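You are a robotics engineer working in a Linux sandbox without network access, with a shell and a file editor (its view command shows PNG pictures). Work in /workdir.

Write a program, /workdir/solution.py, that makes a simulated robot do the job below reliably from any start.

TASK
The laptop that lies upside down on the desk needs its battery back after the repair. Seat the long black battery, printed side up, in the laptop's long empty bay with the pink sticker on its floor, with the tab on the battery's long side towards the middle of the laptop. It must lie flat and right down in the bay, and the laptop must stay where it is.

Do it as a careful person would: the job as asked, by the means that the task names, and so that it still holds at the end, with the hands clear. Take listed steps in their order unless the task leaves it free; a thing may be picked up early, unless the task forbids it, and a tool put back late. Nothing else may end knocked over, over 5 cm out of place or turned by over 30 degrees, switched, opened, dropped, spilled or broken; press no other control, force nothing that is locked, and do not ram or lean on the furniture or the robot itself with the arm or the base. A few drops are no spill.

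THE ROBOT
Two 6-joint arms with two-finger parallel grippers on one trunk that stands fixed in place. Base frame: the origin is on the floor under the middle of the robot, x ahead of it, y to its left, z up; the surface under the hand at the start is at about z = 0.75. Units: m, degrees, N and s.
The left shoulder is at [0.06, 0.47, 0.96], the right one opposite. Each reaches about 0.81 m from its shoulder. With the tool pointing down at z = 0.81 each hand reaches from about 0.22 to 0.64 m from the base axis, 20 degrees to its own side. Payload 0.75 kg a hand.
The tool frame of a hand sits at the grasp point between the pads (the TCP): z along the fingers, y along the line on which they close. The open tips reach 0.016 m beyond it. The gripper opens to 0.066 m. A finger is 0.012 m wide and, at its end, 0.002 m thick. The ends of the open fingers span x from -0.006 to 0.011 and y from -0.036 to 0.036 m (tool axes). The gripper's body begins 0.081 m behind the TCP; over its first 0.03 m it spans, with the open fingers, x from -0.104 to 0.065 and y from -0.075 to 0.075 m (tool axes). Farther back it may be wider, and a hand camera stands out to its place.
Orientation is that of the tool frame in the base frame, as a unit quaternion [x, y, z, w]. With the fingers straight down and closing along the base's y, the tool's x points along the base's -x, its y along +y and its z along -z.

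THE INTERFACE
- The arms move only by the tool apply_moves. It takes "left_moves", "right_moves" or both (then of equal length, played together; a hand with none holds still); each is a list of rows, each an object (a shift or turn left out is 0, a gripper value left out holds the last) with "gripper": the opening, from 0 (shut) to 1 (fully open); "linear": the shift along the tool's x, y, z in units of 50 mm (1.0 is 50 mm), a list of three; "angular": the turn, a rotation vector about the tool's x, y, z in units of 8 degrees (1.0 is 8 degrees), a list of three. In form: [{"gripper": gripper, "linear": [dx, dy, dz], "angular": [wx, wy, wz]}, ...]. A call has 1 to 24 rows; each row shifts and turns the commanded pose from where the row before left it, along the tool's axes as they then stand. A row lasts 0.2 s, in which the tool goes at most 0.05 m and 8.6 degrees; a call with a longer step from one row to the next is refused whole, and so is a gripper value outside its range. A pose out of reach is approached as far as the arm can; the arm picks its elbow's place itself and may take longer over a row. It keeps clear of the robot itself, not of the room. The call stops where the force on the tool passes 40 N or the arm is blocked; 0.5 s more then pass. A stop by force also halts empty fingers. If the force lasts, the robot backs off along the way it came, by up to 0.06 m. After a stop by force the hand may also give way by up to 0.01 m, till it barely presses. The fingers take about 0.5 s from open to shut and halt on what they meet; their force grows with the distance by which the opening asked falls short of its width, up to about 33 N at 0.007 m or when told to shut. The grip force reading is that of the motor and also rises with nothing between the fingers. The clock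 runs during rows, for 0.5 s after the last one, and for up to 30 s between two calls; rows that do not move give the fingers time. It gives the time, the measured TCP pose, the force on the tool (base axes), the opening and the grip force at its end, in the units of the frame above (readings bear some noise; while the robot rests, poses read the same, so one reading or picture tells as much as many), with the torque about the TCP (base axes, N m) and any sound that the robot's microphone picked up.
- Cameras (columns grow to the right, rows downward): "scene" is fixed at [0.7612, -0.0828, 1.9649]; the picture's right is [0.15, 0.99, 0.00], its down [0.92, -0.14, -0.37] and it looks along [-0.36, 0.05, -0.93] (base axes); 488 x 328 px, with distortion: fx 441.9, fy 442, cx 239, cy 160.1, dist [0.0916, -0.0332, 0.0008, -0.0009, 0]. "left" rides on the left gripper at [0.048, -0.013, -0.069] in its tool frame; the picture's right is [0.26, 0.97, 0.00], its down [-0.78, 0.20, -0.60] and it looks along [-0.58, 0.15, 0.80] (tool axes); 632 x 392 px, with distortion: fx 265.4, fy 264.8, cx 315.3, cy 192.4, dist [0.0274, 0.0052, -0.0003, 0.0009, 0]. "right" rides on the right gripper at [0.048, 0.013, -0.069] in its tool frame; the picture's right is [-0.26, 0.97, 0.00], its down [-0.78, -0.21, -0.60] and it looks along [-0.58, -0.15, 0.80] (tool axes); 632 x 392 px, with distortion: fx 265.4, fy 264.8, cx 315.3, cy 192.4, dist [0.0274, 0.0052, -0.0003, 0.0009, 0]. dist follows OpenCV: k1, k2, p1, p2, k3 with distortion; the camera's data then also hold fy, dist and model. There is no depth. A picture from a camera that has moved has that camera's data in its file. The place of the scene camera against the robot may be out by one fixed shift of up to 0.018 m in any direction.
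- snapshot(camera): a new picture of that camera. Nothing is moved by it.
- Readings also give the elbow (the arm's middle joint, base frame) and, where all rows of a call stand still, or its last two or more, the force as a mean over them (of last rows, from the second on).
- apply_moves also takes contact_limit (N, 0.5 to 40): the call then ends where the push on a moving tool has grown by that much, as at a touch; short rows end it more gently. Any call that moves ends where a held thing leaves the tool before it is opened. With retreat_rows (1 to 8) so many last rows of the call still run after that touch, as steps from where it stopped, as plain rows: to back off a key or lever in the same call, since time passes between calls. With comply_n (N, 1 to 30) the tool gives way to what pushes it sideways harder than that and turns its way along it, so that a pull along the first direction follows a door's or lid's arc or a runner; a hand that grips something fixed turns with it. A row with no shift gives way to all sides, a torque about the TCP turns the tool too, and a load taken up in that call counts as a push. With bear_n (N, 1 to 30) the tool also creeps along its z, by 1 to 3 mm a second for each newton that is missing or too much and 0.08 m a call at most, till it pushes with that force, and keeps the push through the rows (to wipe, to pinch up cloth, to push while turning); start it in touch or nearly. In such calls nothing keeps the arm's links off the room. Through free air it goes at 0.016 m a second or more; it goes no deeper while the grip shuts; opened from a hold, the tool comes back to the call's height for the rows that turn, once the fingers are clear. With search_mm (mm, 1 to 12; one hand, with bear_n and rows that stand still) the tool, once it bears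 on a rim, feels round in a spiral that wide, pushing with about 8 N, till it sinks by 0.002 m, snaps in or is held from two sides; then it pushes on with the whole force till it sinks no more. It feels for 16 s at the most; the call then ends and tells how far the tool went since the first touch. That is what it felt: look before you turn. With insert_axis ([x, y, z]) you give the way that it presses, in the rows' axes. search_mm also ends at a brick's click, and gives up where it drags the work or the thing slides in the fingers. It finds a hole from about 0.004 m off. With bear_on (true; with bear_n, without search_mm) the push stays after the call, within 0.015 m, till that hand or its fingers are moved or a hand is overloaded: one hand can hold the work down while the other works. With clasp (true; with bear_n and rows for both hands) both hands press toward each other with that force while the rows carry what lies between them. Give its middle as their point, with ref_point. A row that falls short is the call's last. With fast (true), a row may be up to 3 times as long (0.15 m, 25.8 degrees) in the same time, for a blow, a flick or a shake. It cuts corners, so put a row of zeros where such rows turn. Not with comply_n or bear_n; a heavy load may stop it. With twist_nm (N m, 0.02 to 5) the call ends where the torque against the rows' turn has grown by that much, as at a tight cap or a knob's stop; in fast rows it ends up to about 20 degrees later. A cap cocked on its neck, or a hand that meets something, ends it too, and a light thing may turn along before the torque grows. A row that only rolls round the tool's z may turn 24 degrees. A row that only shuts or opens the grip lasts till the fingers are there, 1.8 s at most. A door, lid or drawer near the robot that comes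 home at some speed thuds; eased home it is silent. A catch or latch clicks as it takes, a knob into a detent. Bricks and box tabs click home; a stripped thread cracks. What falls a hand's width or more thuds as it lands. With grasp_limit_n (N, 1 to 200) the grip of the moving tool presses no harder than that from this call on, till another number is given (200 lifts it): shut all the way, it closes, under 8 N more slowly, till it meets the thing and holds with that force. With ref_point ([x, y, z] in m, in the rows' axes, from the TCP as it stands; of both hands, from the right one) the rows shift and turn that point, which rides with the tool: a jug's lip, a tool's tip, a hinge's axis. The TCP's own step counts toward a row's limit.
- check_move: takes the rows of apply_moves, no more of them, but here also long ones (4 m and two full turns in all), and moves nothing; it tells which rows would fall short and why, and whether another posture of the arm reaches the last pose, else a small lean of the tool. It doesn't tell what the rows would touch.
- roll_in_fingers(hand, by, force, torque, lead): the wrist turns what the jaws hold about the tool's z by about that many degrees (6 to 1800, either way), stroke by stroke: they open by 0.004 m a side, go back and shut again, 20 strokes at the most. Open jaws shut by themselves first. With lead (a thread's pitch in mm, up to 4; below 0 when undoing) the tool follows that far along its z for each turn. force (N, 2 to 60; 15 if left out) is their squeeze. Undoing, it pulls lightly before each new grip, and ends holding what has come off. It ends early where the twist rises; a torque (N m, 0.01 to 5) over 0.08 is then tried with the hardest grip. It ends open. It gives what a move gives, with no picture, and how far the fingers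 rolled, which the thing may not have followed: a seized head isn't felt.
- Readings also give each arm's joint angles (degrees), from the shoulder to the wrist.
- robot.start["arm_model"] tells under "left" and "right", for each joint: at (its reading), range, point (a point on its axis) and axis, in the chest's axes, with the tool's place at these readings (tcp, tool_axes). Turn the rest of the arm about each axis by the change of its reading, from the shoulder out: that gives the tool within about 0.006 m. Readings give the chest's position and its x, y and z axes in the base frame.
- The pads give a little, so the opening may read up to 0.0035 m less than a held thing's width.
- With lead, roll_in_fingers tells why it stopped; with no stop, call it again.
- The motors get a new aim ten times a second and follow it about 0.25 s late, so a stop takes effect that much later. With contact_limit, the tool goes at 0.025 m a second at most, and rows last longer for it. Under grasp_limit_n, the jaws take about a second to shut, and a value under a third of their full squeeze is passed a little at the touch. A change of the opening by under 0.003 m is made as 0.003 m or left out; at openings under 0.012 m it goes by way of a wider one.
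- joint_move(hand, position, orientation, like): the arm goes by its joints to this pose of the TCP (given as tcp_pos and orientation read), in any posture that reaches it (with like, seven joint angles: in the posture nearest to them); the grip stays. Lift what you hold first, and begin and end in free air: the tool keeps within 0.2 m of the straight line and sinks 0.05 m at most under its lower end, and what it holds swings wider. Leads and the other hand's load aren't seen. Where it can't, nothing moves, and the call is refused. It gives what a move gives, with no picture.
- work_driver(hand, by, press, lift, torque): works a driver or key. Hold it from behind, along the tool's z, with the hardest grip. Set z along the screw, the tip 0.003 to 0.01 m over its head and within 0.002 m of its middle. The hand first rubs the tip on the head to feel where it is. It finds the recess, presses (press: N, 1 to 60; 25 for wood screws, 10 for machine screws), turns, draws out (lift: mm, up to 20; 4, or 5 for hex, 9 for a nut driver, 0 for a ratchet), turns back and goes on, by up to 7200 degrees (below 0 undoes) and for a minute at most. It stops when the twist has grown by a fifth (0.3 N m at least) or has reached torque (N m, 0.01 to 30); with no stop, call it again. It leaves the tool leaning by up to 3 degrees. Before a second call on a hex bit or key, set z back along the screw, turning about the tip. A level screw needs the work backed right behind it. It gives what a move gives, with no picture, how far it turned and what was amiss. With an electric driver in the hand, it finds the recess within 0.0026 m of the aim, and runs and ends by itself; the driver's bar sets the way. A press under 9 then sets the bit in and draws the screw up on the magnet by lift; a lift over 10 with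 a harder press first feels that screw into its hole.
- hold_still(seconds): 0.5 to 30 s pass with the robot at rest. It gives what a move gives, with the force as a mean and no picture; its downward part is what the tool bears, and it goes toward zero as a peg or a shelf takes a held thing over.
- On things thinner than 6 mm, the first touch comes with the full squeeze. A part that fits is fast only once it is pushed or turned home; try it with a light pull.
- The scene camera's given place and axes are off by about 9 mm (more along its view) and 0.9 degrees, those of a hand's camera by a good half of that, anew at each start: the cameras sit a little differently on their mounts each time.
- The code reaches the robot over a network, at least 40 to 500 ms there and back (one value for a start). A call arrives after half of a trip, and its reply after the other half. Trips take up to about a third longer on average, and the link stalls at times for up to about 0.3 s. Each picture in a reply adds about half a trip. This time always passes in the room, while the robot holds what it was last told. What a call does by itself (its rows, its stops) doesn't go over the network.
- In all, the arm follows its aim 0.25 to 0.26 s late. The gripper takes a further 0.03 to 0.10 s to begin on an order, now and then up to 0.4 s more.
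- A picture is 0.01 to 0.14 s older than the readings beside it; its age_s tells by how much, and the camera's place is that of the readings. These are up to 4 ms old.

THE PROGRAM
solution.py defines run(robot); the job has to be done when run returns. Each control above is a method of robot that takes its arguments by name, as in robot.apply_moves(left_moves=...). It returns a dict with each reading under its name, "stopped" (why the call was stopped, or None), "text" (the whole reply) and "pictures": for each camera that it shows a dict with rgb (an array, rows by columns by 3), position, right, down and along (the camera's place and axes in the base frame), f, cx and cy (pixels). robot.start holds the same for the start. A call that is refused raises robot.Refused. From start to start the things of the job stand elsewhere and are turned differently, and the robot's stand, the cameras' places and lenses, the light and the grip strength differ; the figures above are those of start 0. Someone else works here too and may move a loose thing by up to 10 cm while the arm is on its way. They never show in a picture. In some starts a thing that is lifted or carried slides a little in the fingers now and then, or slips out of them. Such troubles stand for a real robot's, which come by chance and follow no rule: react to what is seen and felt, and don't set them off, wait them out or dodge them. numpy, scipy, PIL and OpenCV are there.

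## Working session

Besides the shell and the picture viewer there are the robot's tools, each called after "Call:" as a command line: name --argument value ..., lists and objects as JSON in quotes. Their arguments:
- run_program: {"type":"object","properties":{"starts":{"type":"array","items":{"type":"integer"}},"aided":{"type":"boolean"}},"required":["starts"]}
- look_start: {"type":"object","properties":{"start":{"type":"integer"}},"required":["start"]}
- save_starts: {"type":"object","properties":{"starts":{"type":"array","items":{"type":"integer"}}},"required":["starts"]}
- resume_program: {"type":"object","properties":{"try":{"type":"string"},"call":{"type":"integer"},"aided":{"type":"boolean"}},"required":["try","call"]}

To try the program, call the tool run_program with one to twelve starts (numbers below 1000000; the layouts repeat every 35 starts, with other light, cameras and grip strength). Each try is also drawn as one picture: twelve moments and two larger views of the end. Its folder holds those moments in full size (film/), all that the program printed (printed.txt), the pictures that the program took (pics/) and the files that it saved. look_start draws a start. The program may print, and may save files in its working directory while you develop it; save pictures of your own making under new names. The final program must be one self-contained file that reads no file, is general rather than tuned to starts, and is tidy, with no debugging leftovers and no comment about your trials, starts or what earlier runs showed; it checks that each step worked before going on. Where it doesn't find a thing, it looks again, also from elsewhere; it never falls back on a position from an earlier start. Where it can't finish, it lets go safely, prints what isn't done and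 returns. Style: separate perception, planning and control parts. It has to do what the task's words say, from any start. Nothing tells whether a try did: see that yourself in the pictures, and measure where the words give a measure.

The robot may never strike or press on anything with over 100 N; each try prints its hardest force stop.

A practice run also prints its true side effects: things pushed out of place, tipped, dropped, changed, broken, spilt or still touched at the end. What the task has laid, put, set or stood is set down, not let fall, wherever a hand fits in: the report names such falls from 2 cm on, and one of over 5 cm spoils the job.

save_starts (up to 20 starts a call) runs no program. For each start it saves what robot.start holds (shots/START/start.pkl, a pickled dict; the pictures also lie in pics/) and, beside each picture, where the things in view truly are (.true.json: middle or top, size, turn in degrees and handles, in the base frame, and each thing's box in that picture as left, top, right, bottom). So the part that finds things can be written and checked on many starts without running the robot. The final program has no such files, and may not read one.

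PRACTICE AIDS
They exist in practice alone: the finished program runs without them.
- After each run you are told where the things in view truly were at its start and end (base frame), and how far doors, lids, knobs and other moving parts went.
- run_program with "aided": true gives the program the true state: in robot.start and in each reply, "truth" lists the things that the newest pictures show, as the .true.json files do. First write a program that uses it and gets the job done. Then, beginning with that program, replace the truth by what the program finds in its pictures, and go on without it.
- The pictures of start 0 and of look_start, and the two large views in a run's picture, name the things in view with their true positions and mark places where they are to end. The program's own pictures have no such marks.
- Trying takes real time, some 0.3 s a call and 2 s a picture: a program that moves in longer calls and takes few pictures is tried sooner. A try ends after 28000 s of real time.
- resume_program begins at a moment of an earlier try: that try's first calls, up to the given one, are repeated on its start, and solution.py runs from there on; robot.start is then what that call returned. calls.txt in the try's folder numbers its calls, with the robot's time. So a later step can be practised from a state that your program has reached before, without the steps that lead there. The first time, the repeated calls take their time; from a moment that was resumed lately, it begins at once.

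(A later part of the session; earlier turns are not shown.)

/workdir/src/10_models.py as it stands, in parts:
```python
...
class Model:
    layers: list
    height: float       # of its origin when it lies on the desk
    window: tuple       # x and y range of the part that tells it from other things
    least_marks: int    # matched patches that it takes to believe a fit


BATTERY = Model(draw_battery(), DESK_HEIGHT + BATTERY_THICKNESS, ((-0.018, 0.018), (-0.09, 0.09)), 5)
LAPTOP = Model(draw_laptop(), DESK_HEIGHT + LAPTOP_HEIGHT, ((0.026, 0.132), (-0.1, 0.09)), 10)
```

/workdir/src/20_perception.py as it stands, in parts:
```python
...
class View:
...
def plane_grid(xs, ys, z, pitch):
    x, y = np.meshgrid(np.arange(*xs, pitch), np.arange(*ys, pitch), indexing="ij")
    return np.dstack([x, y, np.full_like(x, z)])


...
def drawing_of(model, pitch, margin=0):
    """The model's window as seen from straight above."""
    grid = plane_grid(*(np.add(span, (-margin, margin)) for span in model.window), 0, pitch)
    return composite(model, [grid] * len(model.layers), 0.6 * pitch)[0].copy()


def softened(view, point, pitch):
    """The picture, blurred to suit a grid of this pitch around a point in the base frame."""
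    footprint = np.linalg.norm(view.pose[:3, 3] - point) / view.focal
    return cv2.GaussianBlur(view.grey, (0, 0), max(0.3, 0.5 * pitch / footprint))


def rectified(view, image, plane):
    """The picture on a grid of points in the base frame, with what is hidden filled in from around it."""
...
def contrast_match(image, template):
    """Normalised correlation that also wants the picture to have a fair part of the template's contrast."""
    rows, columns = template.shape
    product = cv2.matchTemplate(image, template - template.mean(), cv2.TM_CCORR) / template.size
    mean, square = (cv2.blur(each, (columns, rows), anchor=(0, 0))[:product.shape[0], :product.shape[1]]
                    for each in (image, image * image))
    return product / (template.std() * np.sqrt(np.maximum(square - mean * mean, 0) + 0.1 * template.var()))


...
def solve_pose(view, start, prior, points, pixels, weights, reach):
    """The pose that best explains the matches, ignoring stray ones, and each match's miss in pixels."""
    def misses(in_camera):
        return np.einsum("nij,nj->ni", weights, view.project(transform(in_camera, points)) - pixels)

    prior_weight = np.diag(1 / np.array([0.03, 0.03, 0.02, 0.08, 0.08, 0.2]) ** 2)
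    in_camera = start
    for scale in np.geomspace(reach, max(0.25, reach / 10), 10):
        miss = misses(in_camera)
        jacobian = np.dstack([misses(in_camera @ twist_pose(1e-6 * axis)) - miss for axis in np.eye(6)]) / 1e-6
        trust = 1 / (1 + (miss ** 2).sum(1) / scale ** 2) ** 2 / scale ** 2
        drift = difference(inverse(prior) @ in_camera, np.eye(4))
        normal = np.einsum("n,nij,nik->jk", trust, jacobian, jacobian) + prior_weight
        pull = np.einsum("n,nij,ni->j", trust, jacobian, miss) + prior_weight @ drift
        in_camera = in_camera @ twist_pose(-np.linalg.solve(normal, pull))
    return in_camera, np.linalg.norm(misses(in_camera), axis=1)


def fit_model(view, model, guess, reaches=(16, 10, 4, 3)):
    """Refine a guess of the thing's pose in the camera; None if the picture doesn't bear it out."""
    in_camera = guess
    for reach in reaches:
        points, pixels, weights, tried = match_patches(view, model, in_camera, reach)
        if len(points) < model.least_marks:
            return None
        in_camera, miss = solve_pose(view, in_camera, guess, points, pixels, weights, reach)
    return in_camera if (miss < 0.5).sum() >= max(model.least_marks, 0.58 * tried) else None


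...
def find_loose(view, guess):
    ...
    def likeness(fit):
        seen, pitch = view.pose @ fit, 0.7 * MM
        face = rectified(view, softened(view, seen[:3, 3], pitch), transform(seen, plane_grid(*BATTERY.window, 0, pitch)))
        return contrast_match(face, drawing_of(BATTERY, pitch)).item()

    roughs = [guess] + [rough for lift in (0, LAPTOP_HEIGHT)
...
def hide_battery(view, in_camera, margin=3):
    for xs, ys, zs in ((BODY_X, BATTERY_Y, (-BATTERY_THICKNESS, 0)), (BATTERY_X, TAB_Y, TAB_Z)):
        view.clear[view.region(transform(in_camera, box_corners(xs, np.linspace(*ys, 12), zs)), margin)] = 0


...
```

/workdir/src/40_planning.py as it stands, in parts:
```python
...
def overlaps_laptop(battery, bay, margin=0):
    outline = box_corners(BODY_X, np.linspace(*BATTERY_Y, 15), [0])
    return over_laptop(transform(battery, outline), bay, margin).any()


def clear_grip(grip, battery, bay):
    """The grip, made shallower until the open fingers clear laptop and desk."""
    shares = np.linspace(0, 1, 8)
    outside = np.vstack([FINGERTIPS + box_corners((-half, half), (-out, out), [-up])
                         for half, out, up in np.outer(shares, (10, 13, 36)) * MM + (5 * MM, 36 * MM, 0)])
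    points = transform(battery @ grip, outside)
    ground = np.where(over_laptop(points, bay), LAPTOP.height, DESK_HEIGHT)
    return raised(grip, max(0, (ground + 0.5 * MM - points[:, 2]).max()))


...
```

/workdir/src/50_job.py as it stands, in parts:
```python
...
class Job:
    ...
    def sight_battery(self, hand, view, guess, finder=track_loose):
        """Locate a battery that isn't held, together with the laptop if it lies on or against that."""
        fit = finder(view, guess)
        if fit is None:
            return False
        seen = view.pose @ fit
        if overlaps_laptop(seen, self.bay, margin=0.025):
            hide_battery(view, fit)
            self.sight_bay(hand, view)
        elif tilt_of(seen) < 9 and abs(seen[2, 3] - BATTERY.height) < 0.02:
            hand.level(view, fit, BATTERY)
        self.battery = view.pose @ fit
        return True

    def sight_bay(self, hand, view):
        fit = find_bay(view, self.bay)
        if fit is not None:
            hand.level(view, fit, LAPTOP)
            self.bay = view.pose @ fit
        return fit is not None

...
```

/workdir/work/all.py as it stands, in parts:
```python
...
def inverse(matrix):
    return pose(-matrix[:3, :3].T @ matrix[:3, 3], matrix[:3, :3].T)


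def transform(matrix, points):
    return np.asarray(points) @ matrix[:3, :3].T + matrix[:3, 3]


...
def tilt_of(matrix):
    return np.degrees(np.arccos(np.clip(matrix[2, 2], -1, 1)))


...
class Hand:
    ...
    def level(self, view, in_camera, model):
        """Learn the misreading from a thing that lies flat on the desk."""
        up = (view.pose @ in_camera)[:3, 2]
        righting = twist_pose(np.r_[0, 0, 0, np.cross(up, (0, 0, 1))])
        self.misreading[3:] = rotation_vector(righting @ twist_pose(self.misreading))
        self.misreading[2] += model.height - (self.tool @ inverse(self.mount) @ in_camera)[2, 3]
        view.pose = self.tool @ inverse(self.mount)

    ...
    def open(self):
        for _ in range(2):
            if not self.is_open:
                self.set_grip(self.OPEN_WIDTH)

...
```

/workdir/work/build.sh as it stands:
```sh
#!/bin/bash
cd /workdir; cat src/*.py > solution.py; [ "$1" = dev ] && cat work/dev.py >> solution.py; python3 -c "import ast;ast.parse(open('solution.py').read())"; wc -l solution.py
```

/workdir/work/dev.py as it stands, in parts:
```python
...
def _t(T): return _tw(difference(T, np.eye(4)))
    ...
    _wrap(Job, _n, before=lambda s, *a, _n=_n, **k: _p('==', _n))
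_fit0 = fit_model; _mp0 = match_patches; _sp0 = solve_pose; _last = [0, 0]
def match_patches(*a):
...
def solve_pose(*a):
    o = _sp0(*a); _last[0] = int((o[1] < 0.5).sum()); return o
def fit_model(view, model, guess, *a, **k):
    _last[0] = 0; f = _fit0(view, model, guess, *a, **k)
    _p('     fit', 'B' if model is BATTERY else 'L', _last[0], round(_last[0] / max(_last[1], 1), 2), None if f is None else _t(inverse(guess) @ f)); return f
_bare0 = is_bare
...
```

```bash
cd /workdir && cp -r src work/src_045 && python3 - <<'E'
import re
def sub(f,a,b):
    s=open(f).read(); assert s.count(a)==1,(f,a,s.count(a)); open(f,'w').write(s.replace(a,b))
sub('src/10_models.py','''    least_marks: int    # matched patches that it takes to believe a fit

''','''    least_marks: int    # matched patches that it takes to believe a fit
    most_doubt: float   # degrees by which errors of a pixel may turn such a fit

''')
sub('src/10_models.py','((-0.018, 0.018), (-0.09, 0.09)), 5)','((-0.018, 0.018), (-0.09, 0.09)), 5, np.inf)')
sub('src/10_models.py','((0.026, 0.132), (-0.1, 0.09)), 10)','((0.026, 0.132), (-0.1, 0.09)), 10, 3)')
sub('src/20_perception.py','''    """The pose that best explains the matches, ignoring stray ones, and each match's miss in pixels."""
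''','''    """The pose that best explains the matches, ignoring stray ones; how many agree with it; and its doubt.

    The doubt, in degrees for a pixel of error, is great where only parallel edges or one corner are seen.
    """
''')
sub('src/20_perception.py','''    return in_camera, np.linalg.norm(misses(in_camera), axis=1)
''','''    agreeing = jacobian[np.linalg.norm(misses(in_camera), axis=1) < 0.5]
    spread = np.linalg.inv(np.einsum("nij,nik->jk", agreeing, agreeing) + 1e-3 * np.eye(6))
    return in_camera, len(agreeing), np.degrees(np.sqrt(spread.diagonal()[3:].max()))
''')
sub('src/20_perception.py','''        in_camera, miss = solve_pose(view, in_camera, guess, points, pixels, weights, reach)
    return in_camera if (miss < 0.5).sum() >= max(model.least_marks, 0.58 * tried) else None
''','''        in_camera, agreeing, doubt = solve_pose(view, in_camera, guess, points, pixels, weights, reach)
    return in_camera if agreeing >= max(model.least_marks, 0.58 * tried) and doubt < model.most_doubt else None
''')
sub('src/20_perception.py','''        face = rectified(view, softened(view, seen[:3, 3], pitch), transform(seen, plane_grid(*BATTERY.window, 0, pitch)))
        return contrast_match(face, drawing_of(BATTERY, pitch)).item()
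''','''        face = transform(seen, plane_grid(*BATTERY.window, 0, pitch))
        picture = rectified(view, softened(view, seen[:3, 3], pitch), face)
        return contrast_match(picture, drawing_of(BATTERY, pitch)).item()
''')
sub('src/20_perception.py','''    product = cv2.matchTemplate(image, template - template.mean(), cv2.TM_CCORR) / template.size
    mean, square = (cv2.blur(each, (columns, rows), anchor=(0, 0))[:product.shape[0], :product.shape[1]]
                    for each in (image, image * image))
    return product / ''','''    match = cv2.matchTemplate(image, template - template.mean(), cv2.TM_CCORR) / template.size
    mean, square = (cv2.blur(each, (columns, rows), anchor=(0, 0))[:match.shape[0], :match.shape[1]]
                    for each in (image, image * image))
    return match / ''')
sub('src/50_job.py','''        seen = view.pose @ fit
        if overlaps_laptop(seen, self.bay, margin=0.025):
            hide_battery(view, fit)
            self.sight_bay(hand, view)
        elif tilt_of(seen) < 9 and abs(seen[2, 3] - BATTERY.height) < 0.02:
            hand.level(view, fit, BATTERY)
''','''        seen = view.pose @ fit
        hide_battery(view, fit)
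        with_laptop = overlaps_laptop(seen, self.bay, margin=0.025) and self.sight_bay(hand, view)
        if not with_laptop and lies_on_desk(seen, self.bay):
            hand.level(view, fit, BATTERY)
''')
sub('src/40_planning.py','''def clear_grip(grip, battery, bay):''','''def lies_on_desk(battery, bay):
    return tilt_of(battery) < 9 and abs(battery[2, 3] - BATTERY.height) < 0.02 and not overlaps_laptop(battery, bay)


def clear_grip(grip, battery, bay):''')
sub('work/dev.py','''    o = _sp0(*a); _last[0] = int((o[1] < 0.5).sum()); return o''','''    o = _sp0(*a); _last[0] = o[1]; _last[2] = o[2]; return o''')
sub('work/dev.py','''_last = [0, 0]''','''_last = [0, 0, 0]''')
sub('work/dev.py','''None if f is None else _t(inverse(guess) @ f)); return f''','''None if f is None else _t(inverse(guess) @ f), 'doubt', round(float(_last[2]), 1)); return f''')
E
grep -n "sight_battery(" src/50_job.py; work/build.sh dev; awk 'length>120{print FILENAME": "FNR": "length}' src/*.py
```

```text
154:                if view and self.sight_battery(hand, view, guess, find_loose):
163:        if not (view and self.sight_battery(hand, view, self.battery)):
166:    def sight_battery(self, hand, view, guess, finder=track_loose):
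202:                if not self.sight_battery(hand, hand.look(calibrate=height > 30 * MM), self.battery):
363:        if not self.sight_battery(hand, hand.look(), self.battery):
384:            if self.sight_battery(hand, hand.look(), self.battery) and roll_of(self.in_bay()) > -4:
1769 solution.py
```

```bash
cd /workdir && work/build.sh && cat > work/lint.py <<'E'
import ast,re,collections
s=open('/workdir/solution.py').read(); t=ast.parse(s)
defs=[]
for n in ast.walk(t):
    if isinstance(n,(ast.FunctionDef,ast.ClassDef)): defs.append(n.name)
    if isinstance(n,(ast.Module,ast.ClassDef)):
        for b in n.body:
            if isinstance(b,ast.Assign):
                for x in b.targets: defs+= [y.id for y in ast.walk(x) if isinstance(y,ast.Name)]
    if isinstance(n,(ast.Import,ast.ImportFrom)): defs+=[a.asname or a.name for a in n.names]
used=collections.Counter()
for n in ast.walk(t):
    if isinstance(n,ast.Name) and isinstance(n.ctx,ast.Load): used[n.id]+=1
    if isinstance(n,ast.Attribute) and isinstance(n.ctx,ast.Load): used[n.attr]+=1
print('unused',[d for d in defs if not used[d] and not d.startswith('__')])
for f in ast.walk(t):
    if isinstance(f,ast.FunctionDef):
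        ld={n.id for n in ast.walk(f) if isinstance(n,ast.Name) and isinstance(n.ctx,ast.Load)}
        st={n.id for n in ast.walk(f) if isinstance(n,ast.Name) and isinstance(n.ctx,ast.Store)}|{a.arg for a in f.args.args}
        u=st-ld-{'_','self'}
        if u: print('unused local',f.name,u)
attrs={n.attr for n in ast.walk(t) if isinstance(n,ast.Attribute) and isinstance(n.ctx,ast.Store)}
print('unused attr',[a for a in attrs if not used[a]])
print('long',[(i+1,len(l)) for i,l in enumerate(s.split('\n')) if len(l)>120])
print('suspicious',[l.strip() for l in s.split('\n') if re.search(r'\b(truth|trial|pickle|debug|TODO|run \d|start \d)\b|\bopen\([^)s]',l)])
E
python3 work/lint.py; md5sum solution.py
```

```text
1685 solution.py
unused []
unused attr []
long []
suspicious []
f91a0c994aa0ce2de02f099acf4f06c1  solution.py
```

Call:
run_program --starts '[176,177,178,179,180,181,182,183,184,185]'

```text
start 176: the program ran to its end; ended at 207 s after 125 calls; force stops 0; side effects: none; picture: runs/046_start176/film.png
truly, at the start (base frame, m): laptop battery middle [0.462, -0.143, 0.759], turned -124.0 degrees; battery bay top [0.38, 0.127, 0.766], turned -90.0 degrees; memory clip on the battery side middle [0.43, 0.17, 0.777], slid to 0.0 (shut 0.0, open 0.004); battery lock slider middle [0.411, 0.225, 0.777], slid to 0.0 (shut 0.0, open 0.006); blue memory module middle [0.465, 0.159, 0.775], turned -90.0 degrees; laptop middle [0.47, 0.167, 0.771], turned -90.0 degrees; laptop lid middle [0.47, 0.167, 0.754], turned to -0.0 degrees (shut 0.0, open 130.0); white antenna wire middle [0.524, 0.162, 0.782]; black antenna wire middle [0.528, 0.165, 0.782]; cross head screwdriver middle [0.473, -0.35, 0.758], turned -90.0 degrees; usb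 charger middle [0.654, -0.238, 0.764], turned 124.0 degrees
truly, at the end (base frame, m): laptop battery middle [0.385, 0.127, 0.775], turned -90.0 degrees; battery bay top [0.38, 0.127, 0.766], turned -90.0 degrees; cross head screwdriver middle [0.473, -0.35, 0.758], turned -90.0 degrees; battery lock slider middle [0.411, 0.225, 0.777], slid to -0.0 (shut 0.0, open 0.006); brown notebook cover middle [0.586, -0.436, 0.765], turned to -0.0 degrees (shut 0.0, open 180.0); brown notebook middle [0.586, -0.435, 0.761], turned -78.0 degrees; memory clip on the battery side middle [0.43, 0.17, 0.777], slid to 0.0 (shut 0.0, open 0.004); laptop middle [0.47, 0.167, 0.771], turned -90.0 degrees; blue memory module middle [0.465, 0.159, 0.775], turned -90.0 degrees; laptop lid middle [0.47, 0.167, 0.754], turned to -0.0 degrees (shut 0.0, open 130.0); white antenna wire middle [0.524, 0.162, 0.782]; black antenna wire middle [0.528, 0.165, 0.782]; green notebook cover middle [0.639, -0.486, 0.757], turned to -0.0 degrees (shut 0.0, open 180.0); green notebook middle [0.639, -0.485, 0.753], turned -94.0 degrees
truly, parts that move: memory clip on the battery side slides from 0 (shut) to 4 (open) mm: 0 at the start, 0 to 0 on the way, 0 at the end; battery lock slider slides from 0 (shut) to 6 (open) mm: 0 at the start, 0 to 6 on the way, -0 at the end; laptop lid turns from 0 (shut) to 130 (open) degrees: -0 at the start, -0 to -0 on the way, -0 at the end; brown notebook cover turns from 0 (shut) to 180 (open) degrees: -0 at the start, -0 to -0 on the way, -0 at the end; green notebook cover turns from 0 (shut) to 180 (open) degrees: -0 at the start, -0 to -0 on the way, -0 at the end; memory clip on the disk side slides from 0 (shut) to 4 (open) mm: 0 at the start, 0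 to 0 on the way, 0 at the end
The battery is seated and its lock is shut again.

start 177: the program ran to its end; ended at 219 s after 147 calls; force stops 0; side effects: none; picture: runs/046_start177/film.png
truly, at the start (base frame, m): laptop battery middle [0.433, -0.12, 0.759], turned 23.0 degrees; battery bay top [0.48, 0.127, 0.766], turned -90.0 degrees; battery lock slider middle [0.511, 0.225, 0.777], slid to 0.0 (shut 0.0, open 0.006); blue memory module middle [0.565, 0.159, 0.775], turned -90.0 degrees; laptop middle [0.57, 0.167, 0.771], turned -90.0 degrees; laptop lid middle [0.57, 0.167, 0.754], turned to -0.0 degrees (shut 0.0, open 130.0)
truly, at the end (base frame, m): laptop battery middle [0.485, 0.127, 0.775], turned -90.0 degrees; battery bay top [0.48, 0.127, 0.766], turned -90.0 degrees; battery lock slider middle [0.511, 0.225, 0.777], slid to 0.0 (shut 0.0, open 0.006); cross head screwdriver middle [0.573, -0.35, 0.758], turned -90.0 degrees; memory clip on the battery side middle [0.53, 0.17, 0.777], slid to 0.0 (shut 0.0, open 0.004); laptop middle [0.57, 0.167, 0.771], turned -90.0 degrees; blue memory module middle [0.565, 0.159, 0.775], turned -90.0 degrees; brown notebook cover middle [0.686, -0.436, 0.765], turned to -0.0 degrees (shut 0.0, open 180.0); brown notebook middle [0.686, -0.435, 0.761], turned -78.0 degrees; laptop lid middle [0.57, 0.167, 0.754], turned to -0.0 degrees (shut 0.0, open 130.0)
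truly, parts that move: battery lock slider slides from 0 (shut) to 6 (open) mm: 0 at the start, 0 to 6 on the way, 0 at the end; laptop lid turns from 0 (shut) to 130 (open) degrees: -0 at the start, -0 to -0 on the way, -0 at the end; brown notebook cover turns from 0 (shut) to 180 (open) degrees: -0 at the start, -0 to -0 on the way, -0 at the end; memory clip on the battery side slides from 0 (shut) to 4 (open) mm: 0 at the start, 0 to 0 on the way, 0 at the end; memory clip on the disk side slides from 0 (shut) to 4 (open) mm: 0 at the start, 0 to 0 on the way, 0 at the end
Setback: the battery slipped out of the fingers.
Setback: the battery slipped out of the fingers.
Setback: the battery slipped out of the fingers.
The battery is seated and its lock is shut again.

start 178: the program ran to its end; ended at 193 s after 106 calls; force stops 0; side effects: none; picture: runs/046_start178/film.png
truly, at the start (base frame, m): laptop battery middle [0.45, -0.111, 0.759], turned 10.0 degrees; battery bay top [0.38, 0.178, 0.766], turned -90.0 degrees; case screw middle [0.356, 0.061, 0.777], turned -90.0 degrees; battery lock slider middle [0.411, 0.275, 0.777], slid to 0.0 (shut 0.0, open 0.006); memory clip on the battery side middle [0.43, 0.22, 0.777], slid to 0.0 (shut 0.0, open 0.004); blue memory module middle [0.465, 0.21, 0.775], turned -90.0 degrees; laptop middle [0.47, 0.218, 0.771], turned -90.0 degrees; memory clip on the disk side middle [0.5, 0.22, 0.777], slid to 0.0 (shut 0.0, open 0.004); white antenna wire middle [0.524, 0.212, 0.782]; black antenna wire middle [0.528, 0.215, 0.782]; laptop lid middle [0.47, 0.217, 0.754], turned to -0.0 degrees (shut 0.0, open 130.0); cross head screwdriver middle [0.474, -0.3, 0.758], turned -90.0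 degrees; usb charger middle [0.654, -0.188, 0.764], turned 124.0 degrees; white usb plug middle [0.692, -0.163, 0.764], turned 124.0 degrees; brown notebook cover middle [0.586, -0.385, 0.765], turned to -0.0 degrees (shut 0.0, open 180.0)
truly, at the end (base frame, m): laptop battery middle [0.385, 0.178, 0.775], turned -90.0 degrees; battery bay top [0.38, 0.177, 0.766], turned -90.0 degrees; battery lock slider middle [0.411, 0.275, 0.777], slid to 0.0 (shut 0.0, open 0.006); memory clip on the battery side middle [0.43, 0.22, 0.777], slid to 0.0 (shut 0.0, open 0.004); cross head screwdriver middle [0.474, -0.3, 0.758], turned -90.0 degrees; laptop middle [0.47, 0.217, 0.771], turned -90.0 degrees; blue memory module middle [0.465, 0.209, 0.775], turned -90.0 degrees; brown notebook cover middle [0.586, -0.385, 0.765], turned to -0.0 degrees (shut 0.0, open 180.0); brown notebook middle [0.586, -0.385, 0.761], turned -78.0 degrees; white antenna wire middle [0.524, 0.212, 0.782]; black antenna wire middle [0.528, 0.215, 0.782]; green notebook cover middle [0.639, -0.435, 0.757], turned to -0.0 degrees (shut 0.0, open 180.0); green notebook middle [0.639, -0.435, 0.753], turned -94.0 degrees
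truly, parts that move: battery lock slider slides from 0 (shut) to 6 (open) mm: 0 at the start, 0 to 6 on the way, 0 at the end; memory clip on the battery side slides from 0 (shut) to 4 (open) mm: 0 at the start, 0 to 0 on the way, 0 at the end; memory clip on the disk side slides from 0 (shut) to 4 (open) mm: 0 at the start, 0 to 0 on the way, 0 at the end; laptop lid turns from 0 (shut) to 130 (open) degrees: -0 at the start, -0 to -0 on the way, -0 at the end; brown notebook cover turns from 0 (shut) to 180 (open) degrees: -0 at the start, -0 to -0 on the way, -0 at the end; green notebook cover turns from 0 (shut) to 180 (open) degrees: -0 at the start, -0 to -0 on the way, -0 at the end
The battery is seated and its lock is shut again.

start 179: the program ran to its end; ended at 249 s after 137 calls; force stops 0; side effects: none; picture: runs/046_start179/film.png
truly, at the start (base frame, m): laptop battery middle [0.426, -0.109, 0.759], turned 156.0 degrees; battery bay top [0.48, 0.128, 0.766], turned -90.0 degrees; battery lock slider middle [0.511, 0.225, 0.777], slid to 0.0 (shut 0.0, open 0.006); memory clip on the battery side middle [0.53, 0.17, 0.777], slid to 0.0 (shut 0.0, open 0.004); blue memory module middle [0.565, 0.16, 0.775], turned -90.0 degrees; laptop middle [0.57, 0.168, 0.771], turned -90.0 degrees; laptop lid middle [0.57, 0.167, 0.754], turned to -0.0 degrees (shut 0.0, open 130.0); white antenna wire middle [0.624, 0.162, 0.782]; black antenna wire middle [0.628, 0.165, 0.782]; cross head screwdriver middle [0.574, -0.35, 0.758], turned -90.0 degrees
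truly, at the end (base frame, m): laptop battery middle [0.485, 0.127, 0.775], turned -90.0 degrees; battery bay top [0.48, 0.127, 0.766], turned -90.0 degrees; battery lock slider middle [0.511, 0.225, 0.777], slid to 0.0 (shut 0.0, open 0.006); cross head screwdriver middle [0.574, -0.35, 0.758], turned -90.0 degrees; memory clip on the battery side middle [0.53, 0.17, 0.777], slid to 0.0 (shut 0.0, open 0.004); laptop middle [0.57, 0.168, 0.771], turned -90.0 degrees; blue memory module middle [0.565, 0.16, 0.775], turned -90.0 degrees; brown notebook cover middle [0.686, -0.435, 0.765], turned to -0.0 degrees (shut 0.0, open 180.0); brown notebook middle [0.686, -0.435, 0.761], turned -78.0 degrees; laptop lid middle [0.57, 0.167, 0.754], turned to -0.0 degrees (shut 0.0, open 130.0)
truly, parts that move: battery lock slider slides from 0 (shut) to 6 (open) mm: 0 at the start, 0 to 6 on the way, 0 at the end; memory clip on the battery side slides from 0 (shut) to 4 (open) mm: 0 at the start, 0 to 0 on the way, 0 at the end; laptop lid turns from 0 (shut) to 130 (open) degrees: -0 at the start, -0 to -0 on the way, -0 at the end; brown notebook cover turns from 0 (shut) to 180 (open) degrees: -0 at the start, -0 to -0 on the way, -0 at the end; memory clip on the disk side slides from 0 (shut) to 4 (open) mm: 0 at the start, 0 to 0 on the way, 0 at the end; green notebook cover turns from 0 (shut) to 180 (open) degrees: -0 at the start, -0 to -0 on the way, -0 at the end
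Setback: the battery went out of sight.
Setback: the battery slipped out of the fingers.
The battery is seated and its lock is shut again.

start 180: the program ran to its end; ended at 196 s after 129 calls; force stops 0; side effects: none; picture: runs/046_start180/film.png
truly, at the start (base frame, m): laptop battery middle [0.514, -0.211, 0.759], turned -94.0 degrees; battery bay top [0.48, 0.127, 0.766], turned -90.0 degrees; cross head screwdriver middle [0.573, -0.35, 0.758], turned -90.0 degrees; battery lock slider middle [0.511, 0.225, 0.777], slid to 0.0 (shut 0.0, open 0.006); blue memory module middle [0.565, 0.159, 0.775], turned -90.0 degrees; laptop middle [0.57, 0.167, 0.771], turned -90.0 degrees; laptop lid middle [0.57, 0.167, 0.754], turned to -0.0 degrees (shut 0.0, open 130.0); brown notebook cover middle [0.686, -0.436, 0.765], turned to -0.0 degrees (shut 0.0, open 180.0); brown notebook middle [0.686, -0.435, 0.761], turned -78.0 degrees; white antenna wire middle [0.624, 0.162, 0.782]
truly, at the end (base frame, m): laptop battery middle [0.485, 0.127, 0.775], turned -90.0 degrees; battery bay top [0.48, 0.127, 0.766], turned -90.0 degrees; battery lock slider middle [0.511, 0.225, 0.777], slid to 0.0 (shut 0.0, open 0.006); cross head screwdriver middle [0.573, -0.35, 0.758], turned -90.0 degrees; memory clip on the battery side middle [0.53, 0.17, 0.777], slid to 0.0 (shut 0.0, open 0.004); laptop middle [0.57, 0.167, 0.771], turned -90.0 degrees; blue memory module middle [0.565, 0.159, 0.775], turned -90.0 degrees; brown notebook cover middle [0.686, -0.436, 0.765], turned to -0.0 degrees (shut 0.0, open 180.0); laptop lid middle [0.57, 0.167, 0.754], turned to -0.0 degrees (shut 0.0, open 130.0); brown notebook middle [0.686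, -0.435, 0.761], turned -78.0 degrees
truly, parts that move: battery lock slider slides from 0 (shut) to 6 (open) mm: 0 at the start, 0 to 6 on the way, 0 at the end; laptop lid turns from 0 (shut) to 130 (open) degrees: -0 at the start, -0 to -0 on the way, -0 at the end; brown notebook cover turns from 0 (shut) to 180 (open) degrees: -0 at the start, -0 to -0 on the way, -0 at the end; memory clip on the battery side slides from 0 (shut) to 4 (open) mm: 0 at the start, 0 to 0 on the way, 0 at the end; memory clip on the disk side slides from 0 (shut) to 4 (open) mm: 0 at the start, 0 to 0 on the way, 0 at the end; green notebook cover turns from 0 (shut) to 180 (open) degrees: -0 at the start, -0 to -0 on the way, -0 at the end
The battery is seated and its lock is shut again.

start 181: the program ran to its end; ended at 267 s after 165 calls; force stops 0; side effects: none; picture: runs/046_start181/film.png
truly, at the start (base frame, m): laptop battery middle [0.43, -0.173, 0.759], turned -69.0 degrees; battery bay top [0.38, 0.077, 0.766], turned -90.0 degrees; battery lock slider middle [0.411, 0.175, 0.777], slid to 0.0 (shut 0.0, open 0.006); memory clip on the battery side middle [0.43, 0.12, 0.777], slid to 0.0 (shut 0.0, open 0.004); blue memory module middle [0.465, 0.109, 0.775], turned -90.0 degrees; laptop middle [0.47, 0.117, 0.771], turned -90.0 degrees; memory clip on the disk side middle [0.5, 0.12, 0.777], slid to 0.0 (shut 0.0, open 0.004); case screw middle [0.357, 0.272, 0.777], turned -90.0 degrees; laptop lid middle [0.47, 0.117, 0.754], turned to -0.0 degrees (shut 0.0, open 130.0); white antenna wire middle [0.524, 0.112, 0.782]; black antenna wire middle [0.528, 0.115, 0.782]; case screw middle [0.356, -0.04, 0.777], turned -90.0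 degrees; case screw middle [0.414, -0.046, 0.777], turned -90.0 degrees; cross head screwdriver middle [0.473, -0.4, 0.758], turned -90.0 degrees; usb charger middle [0.654, -0.288, 0.764], turned 124.0 degrees; white usb plug middle [0.692, -0.263, 0.764], turned 124.0 degrees
truly, at the end (base frame, m): laptop battery middle [0.385, 0.077, 0.775], turned -90.0 degrees; battery bay top [0.38, 0.077, 0.766], turned -90.0 degrees; cross head screwdriver middle [0.473, -0.4, 0.758], turned -90.0 degrees; battery lock slider middle [0.411, 0.175, 0.777], slid to 0.0 (shut 0.0, open 0.006); brown notebook cover middle [0.586, -0.486, 0.765], turned to -0.0 degrees (shut 0.0, open 180.0); brown notebook middle [0.586, -0.485, 0.761], turned -78.0 degrees; laptop middle [0.47, 0.117, 0.771], turned -90.0 degrees; memory clip on the battery side middle [0.43, 0.12, 0.777], slid to 0.0 (shut 0.0, open 0.004); green notebook cover middle [0.639, -0.536, 0.757], turned to -0.0 degrees (shut 0.0, open 180.0); green notebook middle [0.639, -0.535, 0.753], turned -94.0 degrees; blue memory module middle [0.465, 0.109, 0.775], turned -90.0 degrees; laptop lid middle [0.47, 0.117, 0.754], turned to -0.0 degrees (shut 0.0, open 130.0); black antenna wire middle [0.528, 0.115, 0.782]; white antenna wire middle [0.524, 0.112, 0.782]; usb charger middle [0.654, -0.288, 0.764], turned 124.0 degrees
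truly, parts that move: battery lock slider slides from 0 (shut) to 6 (open) mm: 0 at the start, 0 to 6 on the way, 0 at the end; memory clip on the battery side slides from 0 (shut) to 4 (open) mm: 0 at the start, 0 to 0 on the way, 0 at the end; memory clip on the disk side slides from 0 (shut) to 4 (open) mm: 0 at the start, 0 to 0 on the way, 0 at the end; laptop lid turns from 0 (shut) to 130 (open) degrees: -0 at the start, -0 to -0 on the way, -0 at the end; brown notebook cover turns from 0 (shut) to 180 (open) degrees: -0 at the start, -0 to -0 on the way, -0 at the end; green notebook cover turns from 0 (shut) to 180 (open) degrees: -0 at the start, -0 to -0 on the way, -0 at the end
Setback: the battery slipped out of the fingers.
Setback: the battery slipped out of the fingers.
The battery is seated and its lock is shut again.

start 182: the program ran to its end; ended at 200 s after 111 calls; force stops 0; side effects: none; picture: runs/046_start182/film.png
truly, at the start (base frame, m): laptop battery middle [0.478, -0.198, 0.759], turned 31.0 degrees; battery bay top [0.43, 0.127, 0.766], turned -90.0 degrees; memory clip on the battery side middle [0.48, 0.17, 0.777], slid to 0.0 (shut 0.0, open 0.004); battery lock slider middle [0.461, 0.225, 0.777], slid to 0.0 (shut 0.0, open 0.006); blue memory module middle [0.515, 0.159, 0.775], turned -90.0 degrees; laptop middle [0.52, 0.167, 0.771], turned -90.0 degrees; laptop lid middle [0.52, 0.167, 0.754], turned to -0.0 degrees (shut 0.0, open 130.0); white antenna wire middle [0.574, 0.162, 0.782]; black antenna wire middle [0.578, 0.165, 0.782]; cross head screwdriver middle [0.523, -0.35, 0.758], turned -90.0 degrees
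truly, at the end (base frame, m): laptop battery middle [0.435, 0.127, 0.775], turned -90.0 degrees; battery bay top [0.43, 0.127, 0.766], turned -90.0 degrees; battery lock slider middle [0.461, 0.225, 0.777], slid to 0.0 (shut 0.0, open 0.006); cross head screwdriver middle [0.523, -0.35, 0.758], turned -90.0 degrees; memory clip on the battery side middle [0.48, 0.17, 0.777], slid to 0.0 (shut 0.0, open 0.004); laptop middle [0.52, 0.167, 0.771], turned -90.0 degrees; brown notebook cover middle [0.636, -0.436, 0.765], turned to -0.0 degrees (shut 0.0, open 180.0); brown notebook middle [0.636, -0.435, 0.761], turned -78.0 degrees; blue memory module middle [0.515, 0.159, 0.775], turned -90.0 degrees; laptop lid middle [0.52, 0.167, 0.754], turned to -0.0 degrees (shut 0.0, open 130.0); white antenna wire middle [0.574, 0.162, 0.782]; black antenna wire middle [0.578, 0.165, 0.782]; green notebook cover middle [0.689, -0.486, 0.757], turned to -0.0 degrees (shut 0.0, open 180.0); green notebook middle [0.689, -0.485, 0.753], turned -94.0 degrees
truly, parts that move: memory clip on the battery side slides from 0 (shut) to 4 (open) mm: 0 at the start, 0 to 0 on the way, 0 at the end; battery lock slider slides from 0 (shut) to 6 (open) mm: 0 at the start, 0 to 6 on the way, 0 at the end; laptop lid turns from 0 (shut) to 130 (open) degrees: -0 at the start, -0 to -0 on the way, -0 at the end; brown notebook cover turns from 0 (shut) to 180 (open) degrees: -0 at the start, -0 to -0 on the way, -0 at the end; green notebook cover turns from 0 (shut) to 180 (open) degrees: -0 at the start, -0 to -0 on the way, -0 at the end; memory clip on the disk side slides from 0 (shut) to 4 (open) mm: 0 at the start, 0 to 0 on the way, 0 at the end
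Setback: the battery has been moved.
The battery is seated and its lock is shut again.

start 183: the program ran to its end; ended at 247 s after 143 calls; force stops 0; side effects: none; picture: runs/046_start183/film.png
truly, at the start (base frame, m): laptop battery middle [0.577, -0.166, 0.759], turned -174.0 degrees; battery bay top [0.48, 0.077, 0.766], turned -90.0 degrees; battery lock slider middle [0.511, 0.175, 0.777], slid to 0.0 (shut 0.0, open 0.006); memory clip on the battery side middle [0.53, 0.12, 0.777], slid to 0.0 (shut 0.0, open 0.004); blue memory module middle [0.565, 0.109, 0.775], turned -90.0 degrees; laptop middle [0.57, 0.117, 0.771], turned -90.0 degrees; laptop lid middle [0.57, 0.117, 0.754], turned to -0.0 degrees (shut 0.0, open 130.0); white antenna wire middle [0.624, 0.112, 0.782]; black antenna wire middle [0.628, 0.115, 0.782]
truly, at the end (base frame, m): laptop battery middle [0.486, 0.077, 0.775], turned -90.0 degrees; battery bay top [0.481, 0.077, 0.766], turned -90.0 degrees; cross head screwdriver middle [0.573, -0.4, 0.758], turned -90.0 degrees; battery lock slider middle [0.512, 0.175, 0.777], slid to 0.0001 (shut 0.0, open 0.006); memory clip on the battery side middle [0.531, 0.12, 0.777], slid to 0.0 (shut 0.0, open 0.004); brown notebook cover middle [0.686, -0.486, 0.765], turned to -0.0 degrees (shut 0.0, open 180.0); brown notebook middle [0.686, -0.485, 0.761], turned -78.0 degrees; laptop middle [0.571, 0.117, 0.771], turned -90.0 degrees
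truly, parts that move: battery lock slider slides from 0 (shut) to 6 (open) mm: 0 at the start, 0 to 6 on the way, 0.1 at the end; memory clip on the battery side slides from 0 (shut) to 4 (open) mm: 0 at the start, 0 to 0 on the way, 0 at the end; laptop lid turns from 0 (shut) to 130 (open) degrees: -0 at the start, -0 to -0 on the way, -0 at the end; brown notebook cover turns from 0 (shut) to 180 (open) degrees: -0 at the start, -0 to -0 on the way, -0 at the end; memory clip on the disk side slides from 0 (shut) to 4 (open) mm: 0 at the start, 0 to 0 on the way, 0 at the end; green notebook cover turns from 0 (shut) to 180 (open) degrees: -0 at the start, -0 to -0 on the way, -0 at the end
The battery is seated and its lock is shut again.

start 184: the program ran to its end; ended at 186 s after 130 calls; force stops 0; side effects: none; picture: runs/046_start184/film.png
truly, at the start (base frame, m): laptop battery middle [0.482, -0.15, 0.759], turned -75.0 degrees; battery bay top [0.38, 0.127, 0.766], turned -90.0 degrees; memory clip on the battery side middle [0.43, 0.17, 0.777], slid to 0.0 (shut 0.0, open 0.004); battery lock slider middle [0.411, 0.225, 0.777], slid to 0.0 (shut 0.0, open 0.006); blue memory module middle [0.465, 0.159, 0.775], turned -90.0 degrees; laptop middle [0.47, 0.167, 0.771], turned -90.0 degrees; memory clip on the disk side middle [0.5, 0.17, 0.777], slid to 0.0 (shut 0.0, open 0.004); laptop lid middle [0.47, 0.167, 0.754], turned to -0.0 degrees (shut 0.0, open 130.0); white antenna wire middle [0.524, 0.162, 0.782]; black antenna wire middle [0.528, 0.165, 0.782]; case screw middle [0.414, 0.004, 0.777], turned -90.0 degrees; cross head screwdriver middle [0.473, -0.35, 0.758], turned -90.0 degrees; crumpled tissue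 middle [0.717, 0.064, 0.76]; usb charger middle [0.654, -0.238, 0.764], turned 124.0 degrees
truly, at the end (base frame, m): laptop battery middle [0.385, 0.127, 0.775], turned -90.0 degrees; battery bay top [0.38, 0.127, 0.766], turned -90.0 degrees; cross head screwdriver middle [0.473, -0.35, 0.758], turned -90.0 degrees; battery lock slider middle [0.411, 0.225, 0.777], slid to 0.0 (shut 0.0, open 0.006); brown notebook cover middle [0.586, -0.436, 0.765], turned to -0.0 degrees (shut 0.0, open 180.0); brown notebook middle [0.586, -0.435, 0.761], turned -78.0 degrees; memory clip on the battery side middle [0.43, 0.17, 0.777], slid to 0.0 (shut 0.0, open 0.004); laptop middle [0.47, 0.167, 0.771], turned -90.0 degrees; blue memory module middle [0.465, 0.159, 0.775], turned -90.0 degrees; laptop lid middle [0.47, 0.167, 0.754], turned to -0.0 degrees (shut 0.0, open 130.0); white antenna wire middle [0.524, 0.162, 0.782]; black antenna wire middle [0.528, 0.165, 0.782]; green notebook cover middle [0.639, -0.486, 0.757], turned to -0.0 degrees (shut 0.0, open 180.0); green notebook middle [0.639, -0.485, 0.753], turned -94.0 degrees
truly, parts that move: memory clip on the battery side slides from 0 (shut) to 4 (open) mm: 0 at the start, 0 to 0 on the way, 0 at the end; battery lock slider slides from 0 (shut) to 6 (open) mm: 0 at the start, 0 to 6 on the way, 0 at the end; memory clip on the disk side slides from 0 (shut) to 4 (open) mm: 0 at the start, 0 to 0 on the way, 0 at the end; laptop lid turns from 0 (shut) to 130 (open) degrees: -0 at the start, -0 to -0 on the way, -0 at the end; brown notebook cover turns from 0 (shut) to 180 (open) degrees: -0 at the start, -0 to -0 on the way, -0 at the end; green notebook cover turns from 0 (shut) to 180 (open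) degrees: -0 at the start, -0 to -0 on the way, -0 at the end
The battery is seated and its lock is shut again.

start 185: the program ran to its end; ended at 229 s after 142 calls; force stops 0; side effects: none; picture: runs/046_start185/film.png
truly, at the start (base frame, m): laptop battery middle [0.42, -0.106, 0.759], turned 163.0 degrees; battery bay top [0.43, 0.177, 0.766], turned -90.0 degrees; memory clip on the battery side middle [0.48, 0.22, 0.777], slid to 0.0 (shut 0.0, open 0.004); battery lock slider middle [0.461, 0.275, 0.777], slid to 0.0 (shut 0.0, open 0.006); case screw middle [0.406, 0.06, 0.777], turned -90.0 degrees; blue memory module middle [0.515, 0.209, 0.775], turned -90.0 degrees; laptop middle [0.52, 0.217, 0.771], turned -90.0 degrees; laptop lid middle [0.52, 0.217, 0.754], turned to -0.0 degrees (shut 0.0, open 130.0); white antenna wire middle [0.574, 0.212, 0.782]; black antenna wire middle [0.578, 0.215, 0.782]
truly, at the end (base frame, m): laptop battery middle [0.435, 0.177, 0.775], turned -90.0 degrees; battery bay top [0.43, 0.177, 0.766], turned -90.0 degrees; battery lock slider middle [0.461, 0.275, 0.777], slid to 0.0 (shut 0.0, open 0.006); memory clip on the battery side middle [0.48, 0.22, 0.777], slid to 0.0 (shut 0.0, open 0.004); laptop middle [0.52, 0.217, 0.771], turned -90.0 degrees; cross head screwdriver middle [0.523, -0.3, 0.758], turned -90.0 degrees; blue memory module middle [0.515, 0.209, 0.775], turned -90.0 degrees; laptop lid middle [0.52, 0.217, 0.754], turned to -0.0 degrees (shut 0.0, open 130.0); brown notebook cover middle [0.636, -0.386, 0.765], turned to -0.0 degrees (shut 0.0, open 180.0); brown notebook middle [0.636, -0.385, 0.761], turned -78.0 degrees; white antenna wire middle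 [0.574, 0.212, 0.782]; black antenna wire middle [0.578, 0.215, 0.782]; green notebook cover middle [0.689, -0.436, 0.757], turned to -0.0 degrees (shut 0.0, open 180.0); green notebook middle [0.689, -0.435, 0.753], turned -94.0 degrees
truly, parts that move: memory clip on the battery side slides from 0 (shut) to 4 (open) mm: 0 at the start, 0 to 0 on the way, 0 at the end; battery lock slider slides from 0 (shut) to 6 (open) mm: 0 at the start, 0 to 6 on the way, 0 at the end; laptop lid turns from 0 (shut) to 130 (open) degrees: -0 at the start, -0 to -0 on the way, -0 at the end; brown notebook cover turns from 0 (shut) to 180 (open) degrees: -0 at the start, -0 to -0 on the way, -0 at the end; green notebook cover turns from 0 (shut) to 180 (open) degrees: -0 at the start, -0 to -0 on the way, -0 at the end; memory clip on the disk side slides from 0 (shut) to 4 (open) mm: 0 at the start, 0 to 0 on the way, 0 at the end
Setback: the battery went out of sight.
The battery is seated and its lock is shut again.
```

```bash
cd /workdir && cp solution.py work/final_046.py; ls runs/046_start177/film
```

```text
00_0s.png
01_13s.png
02_40s.png
03_55s.png
04_75s.png
05_94s.png
06_111s.png
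07_132s.png
08_151s.png
09_170s.png
10_208s.png
11_219s.png
```

View /workdir/runs/046_start177/film.png

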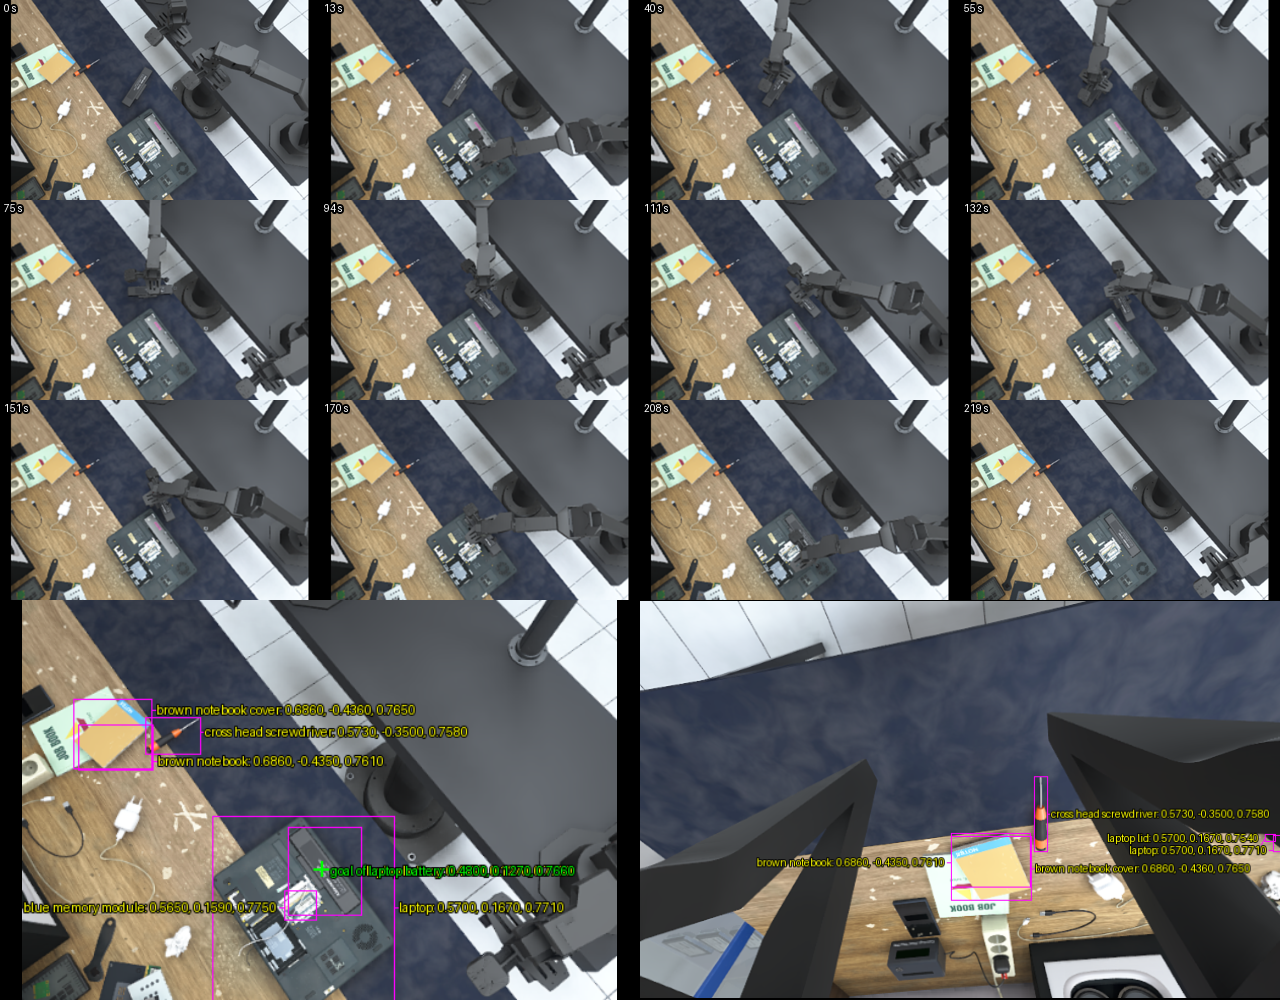

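```bash
cd /workdir && cat > work/ends.py <<'E'
import sys,glob,cv2,numpy as np
ims=[]
for d in sorted(glob.glob(f'runs/{sys.argv[1]}_start*')):
    f=sorted(glob.glob(d+'/pics/*_left.png'))[-3]
    im=cv2.imread(f); im=(255*(im/255.)**0.7).astype(np.uint8); im=cv2.resize(im,None,fx=0.62,fy=0.62,interpolation=cv2.INTER_AREA)
    cv2.putText(im,d[-3:],(5,20),0,0.7,(0,255,255),2); ims.append(im)
while len(ims)%4: ims.append(ims[0]*0)
cv2.imwrite('work/v.png',np.vstack([np.hstack(ims[i:i+4]) for i in range(0,len(ims),4)]))
E
python3 work/ends.py 046
```

```text
(no output)
```

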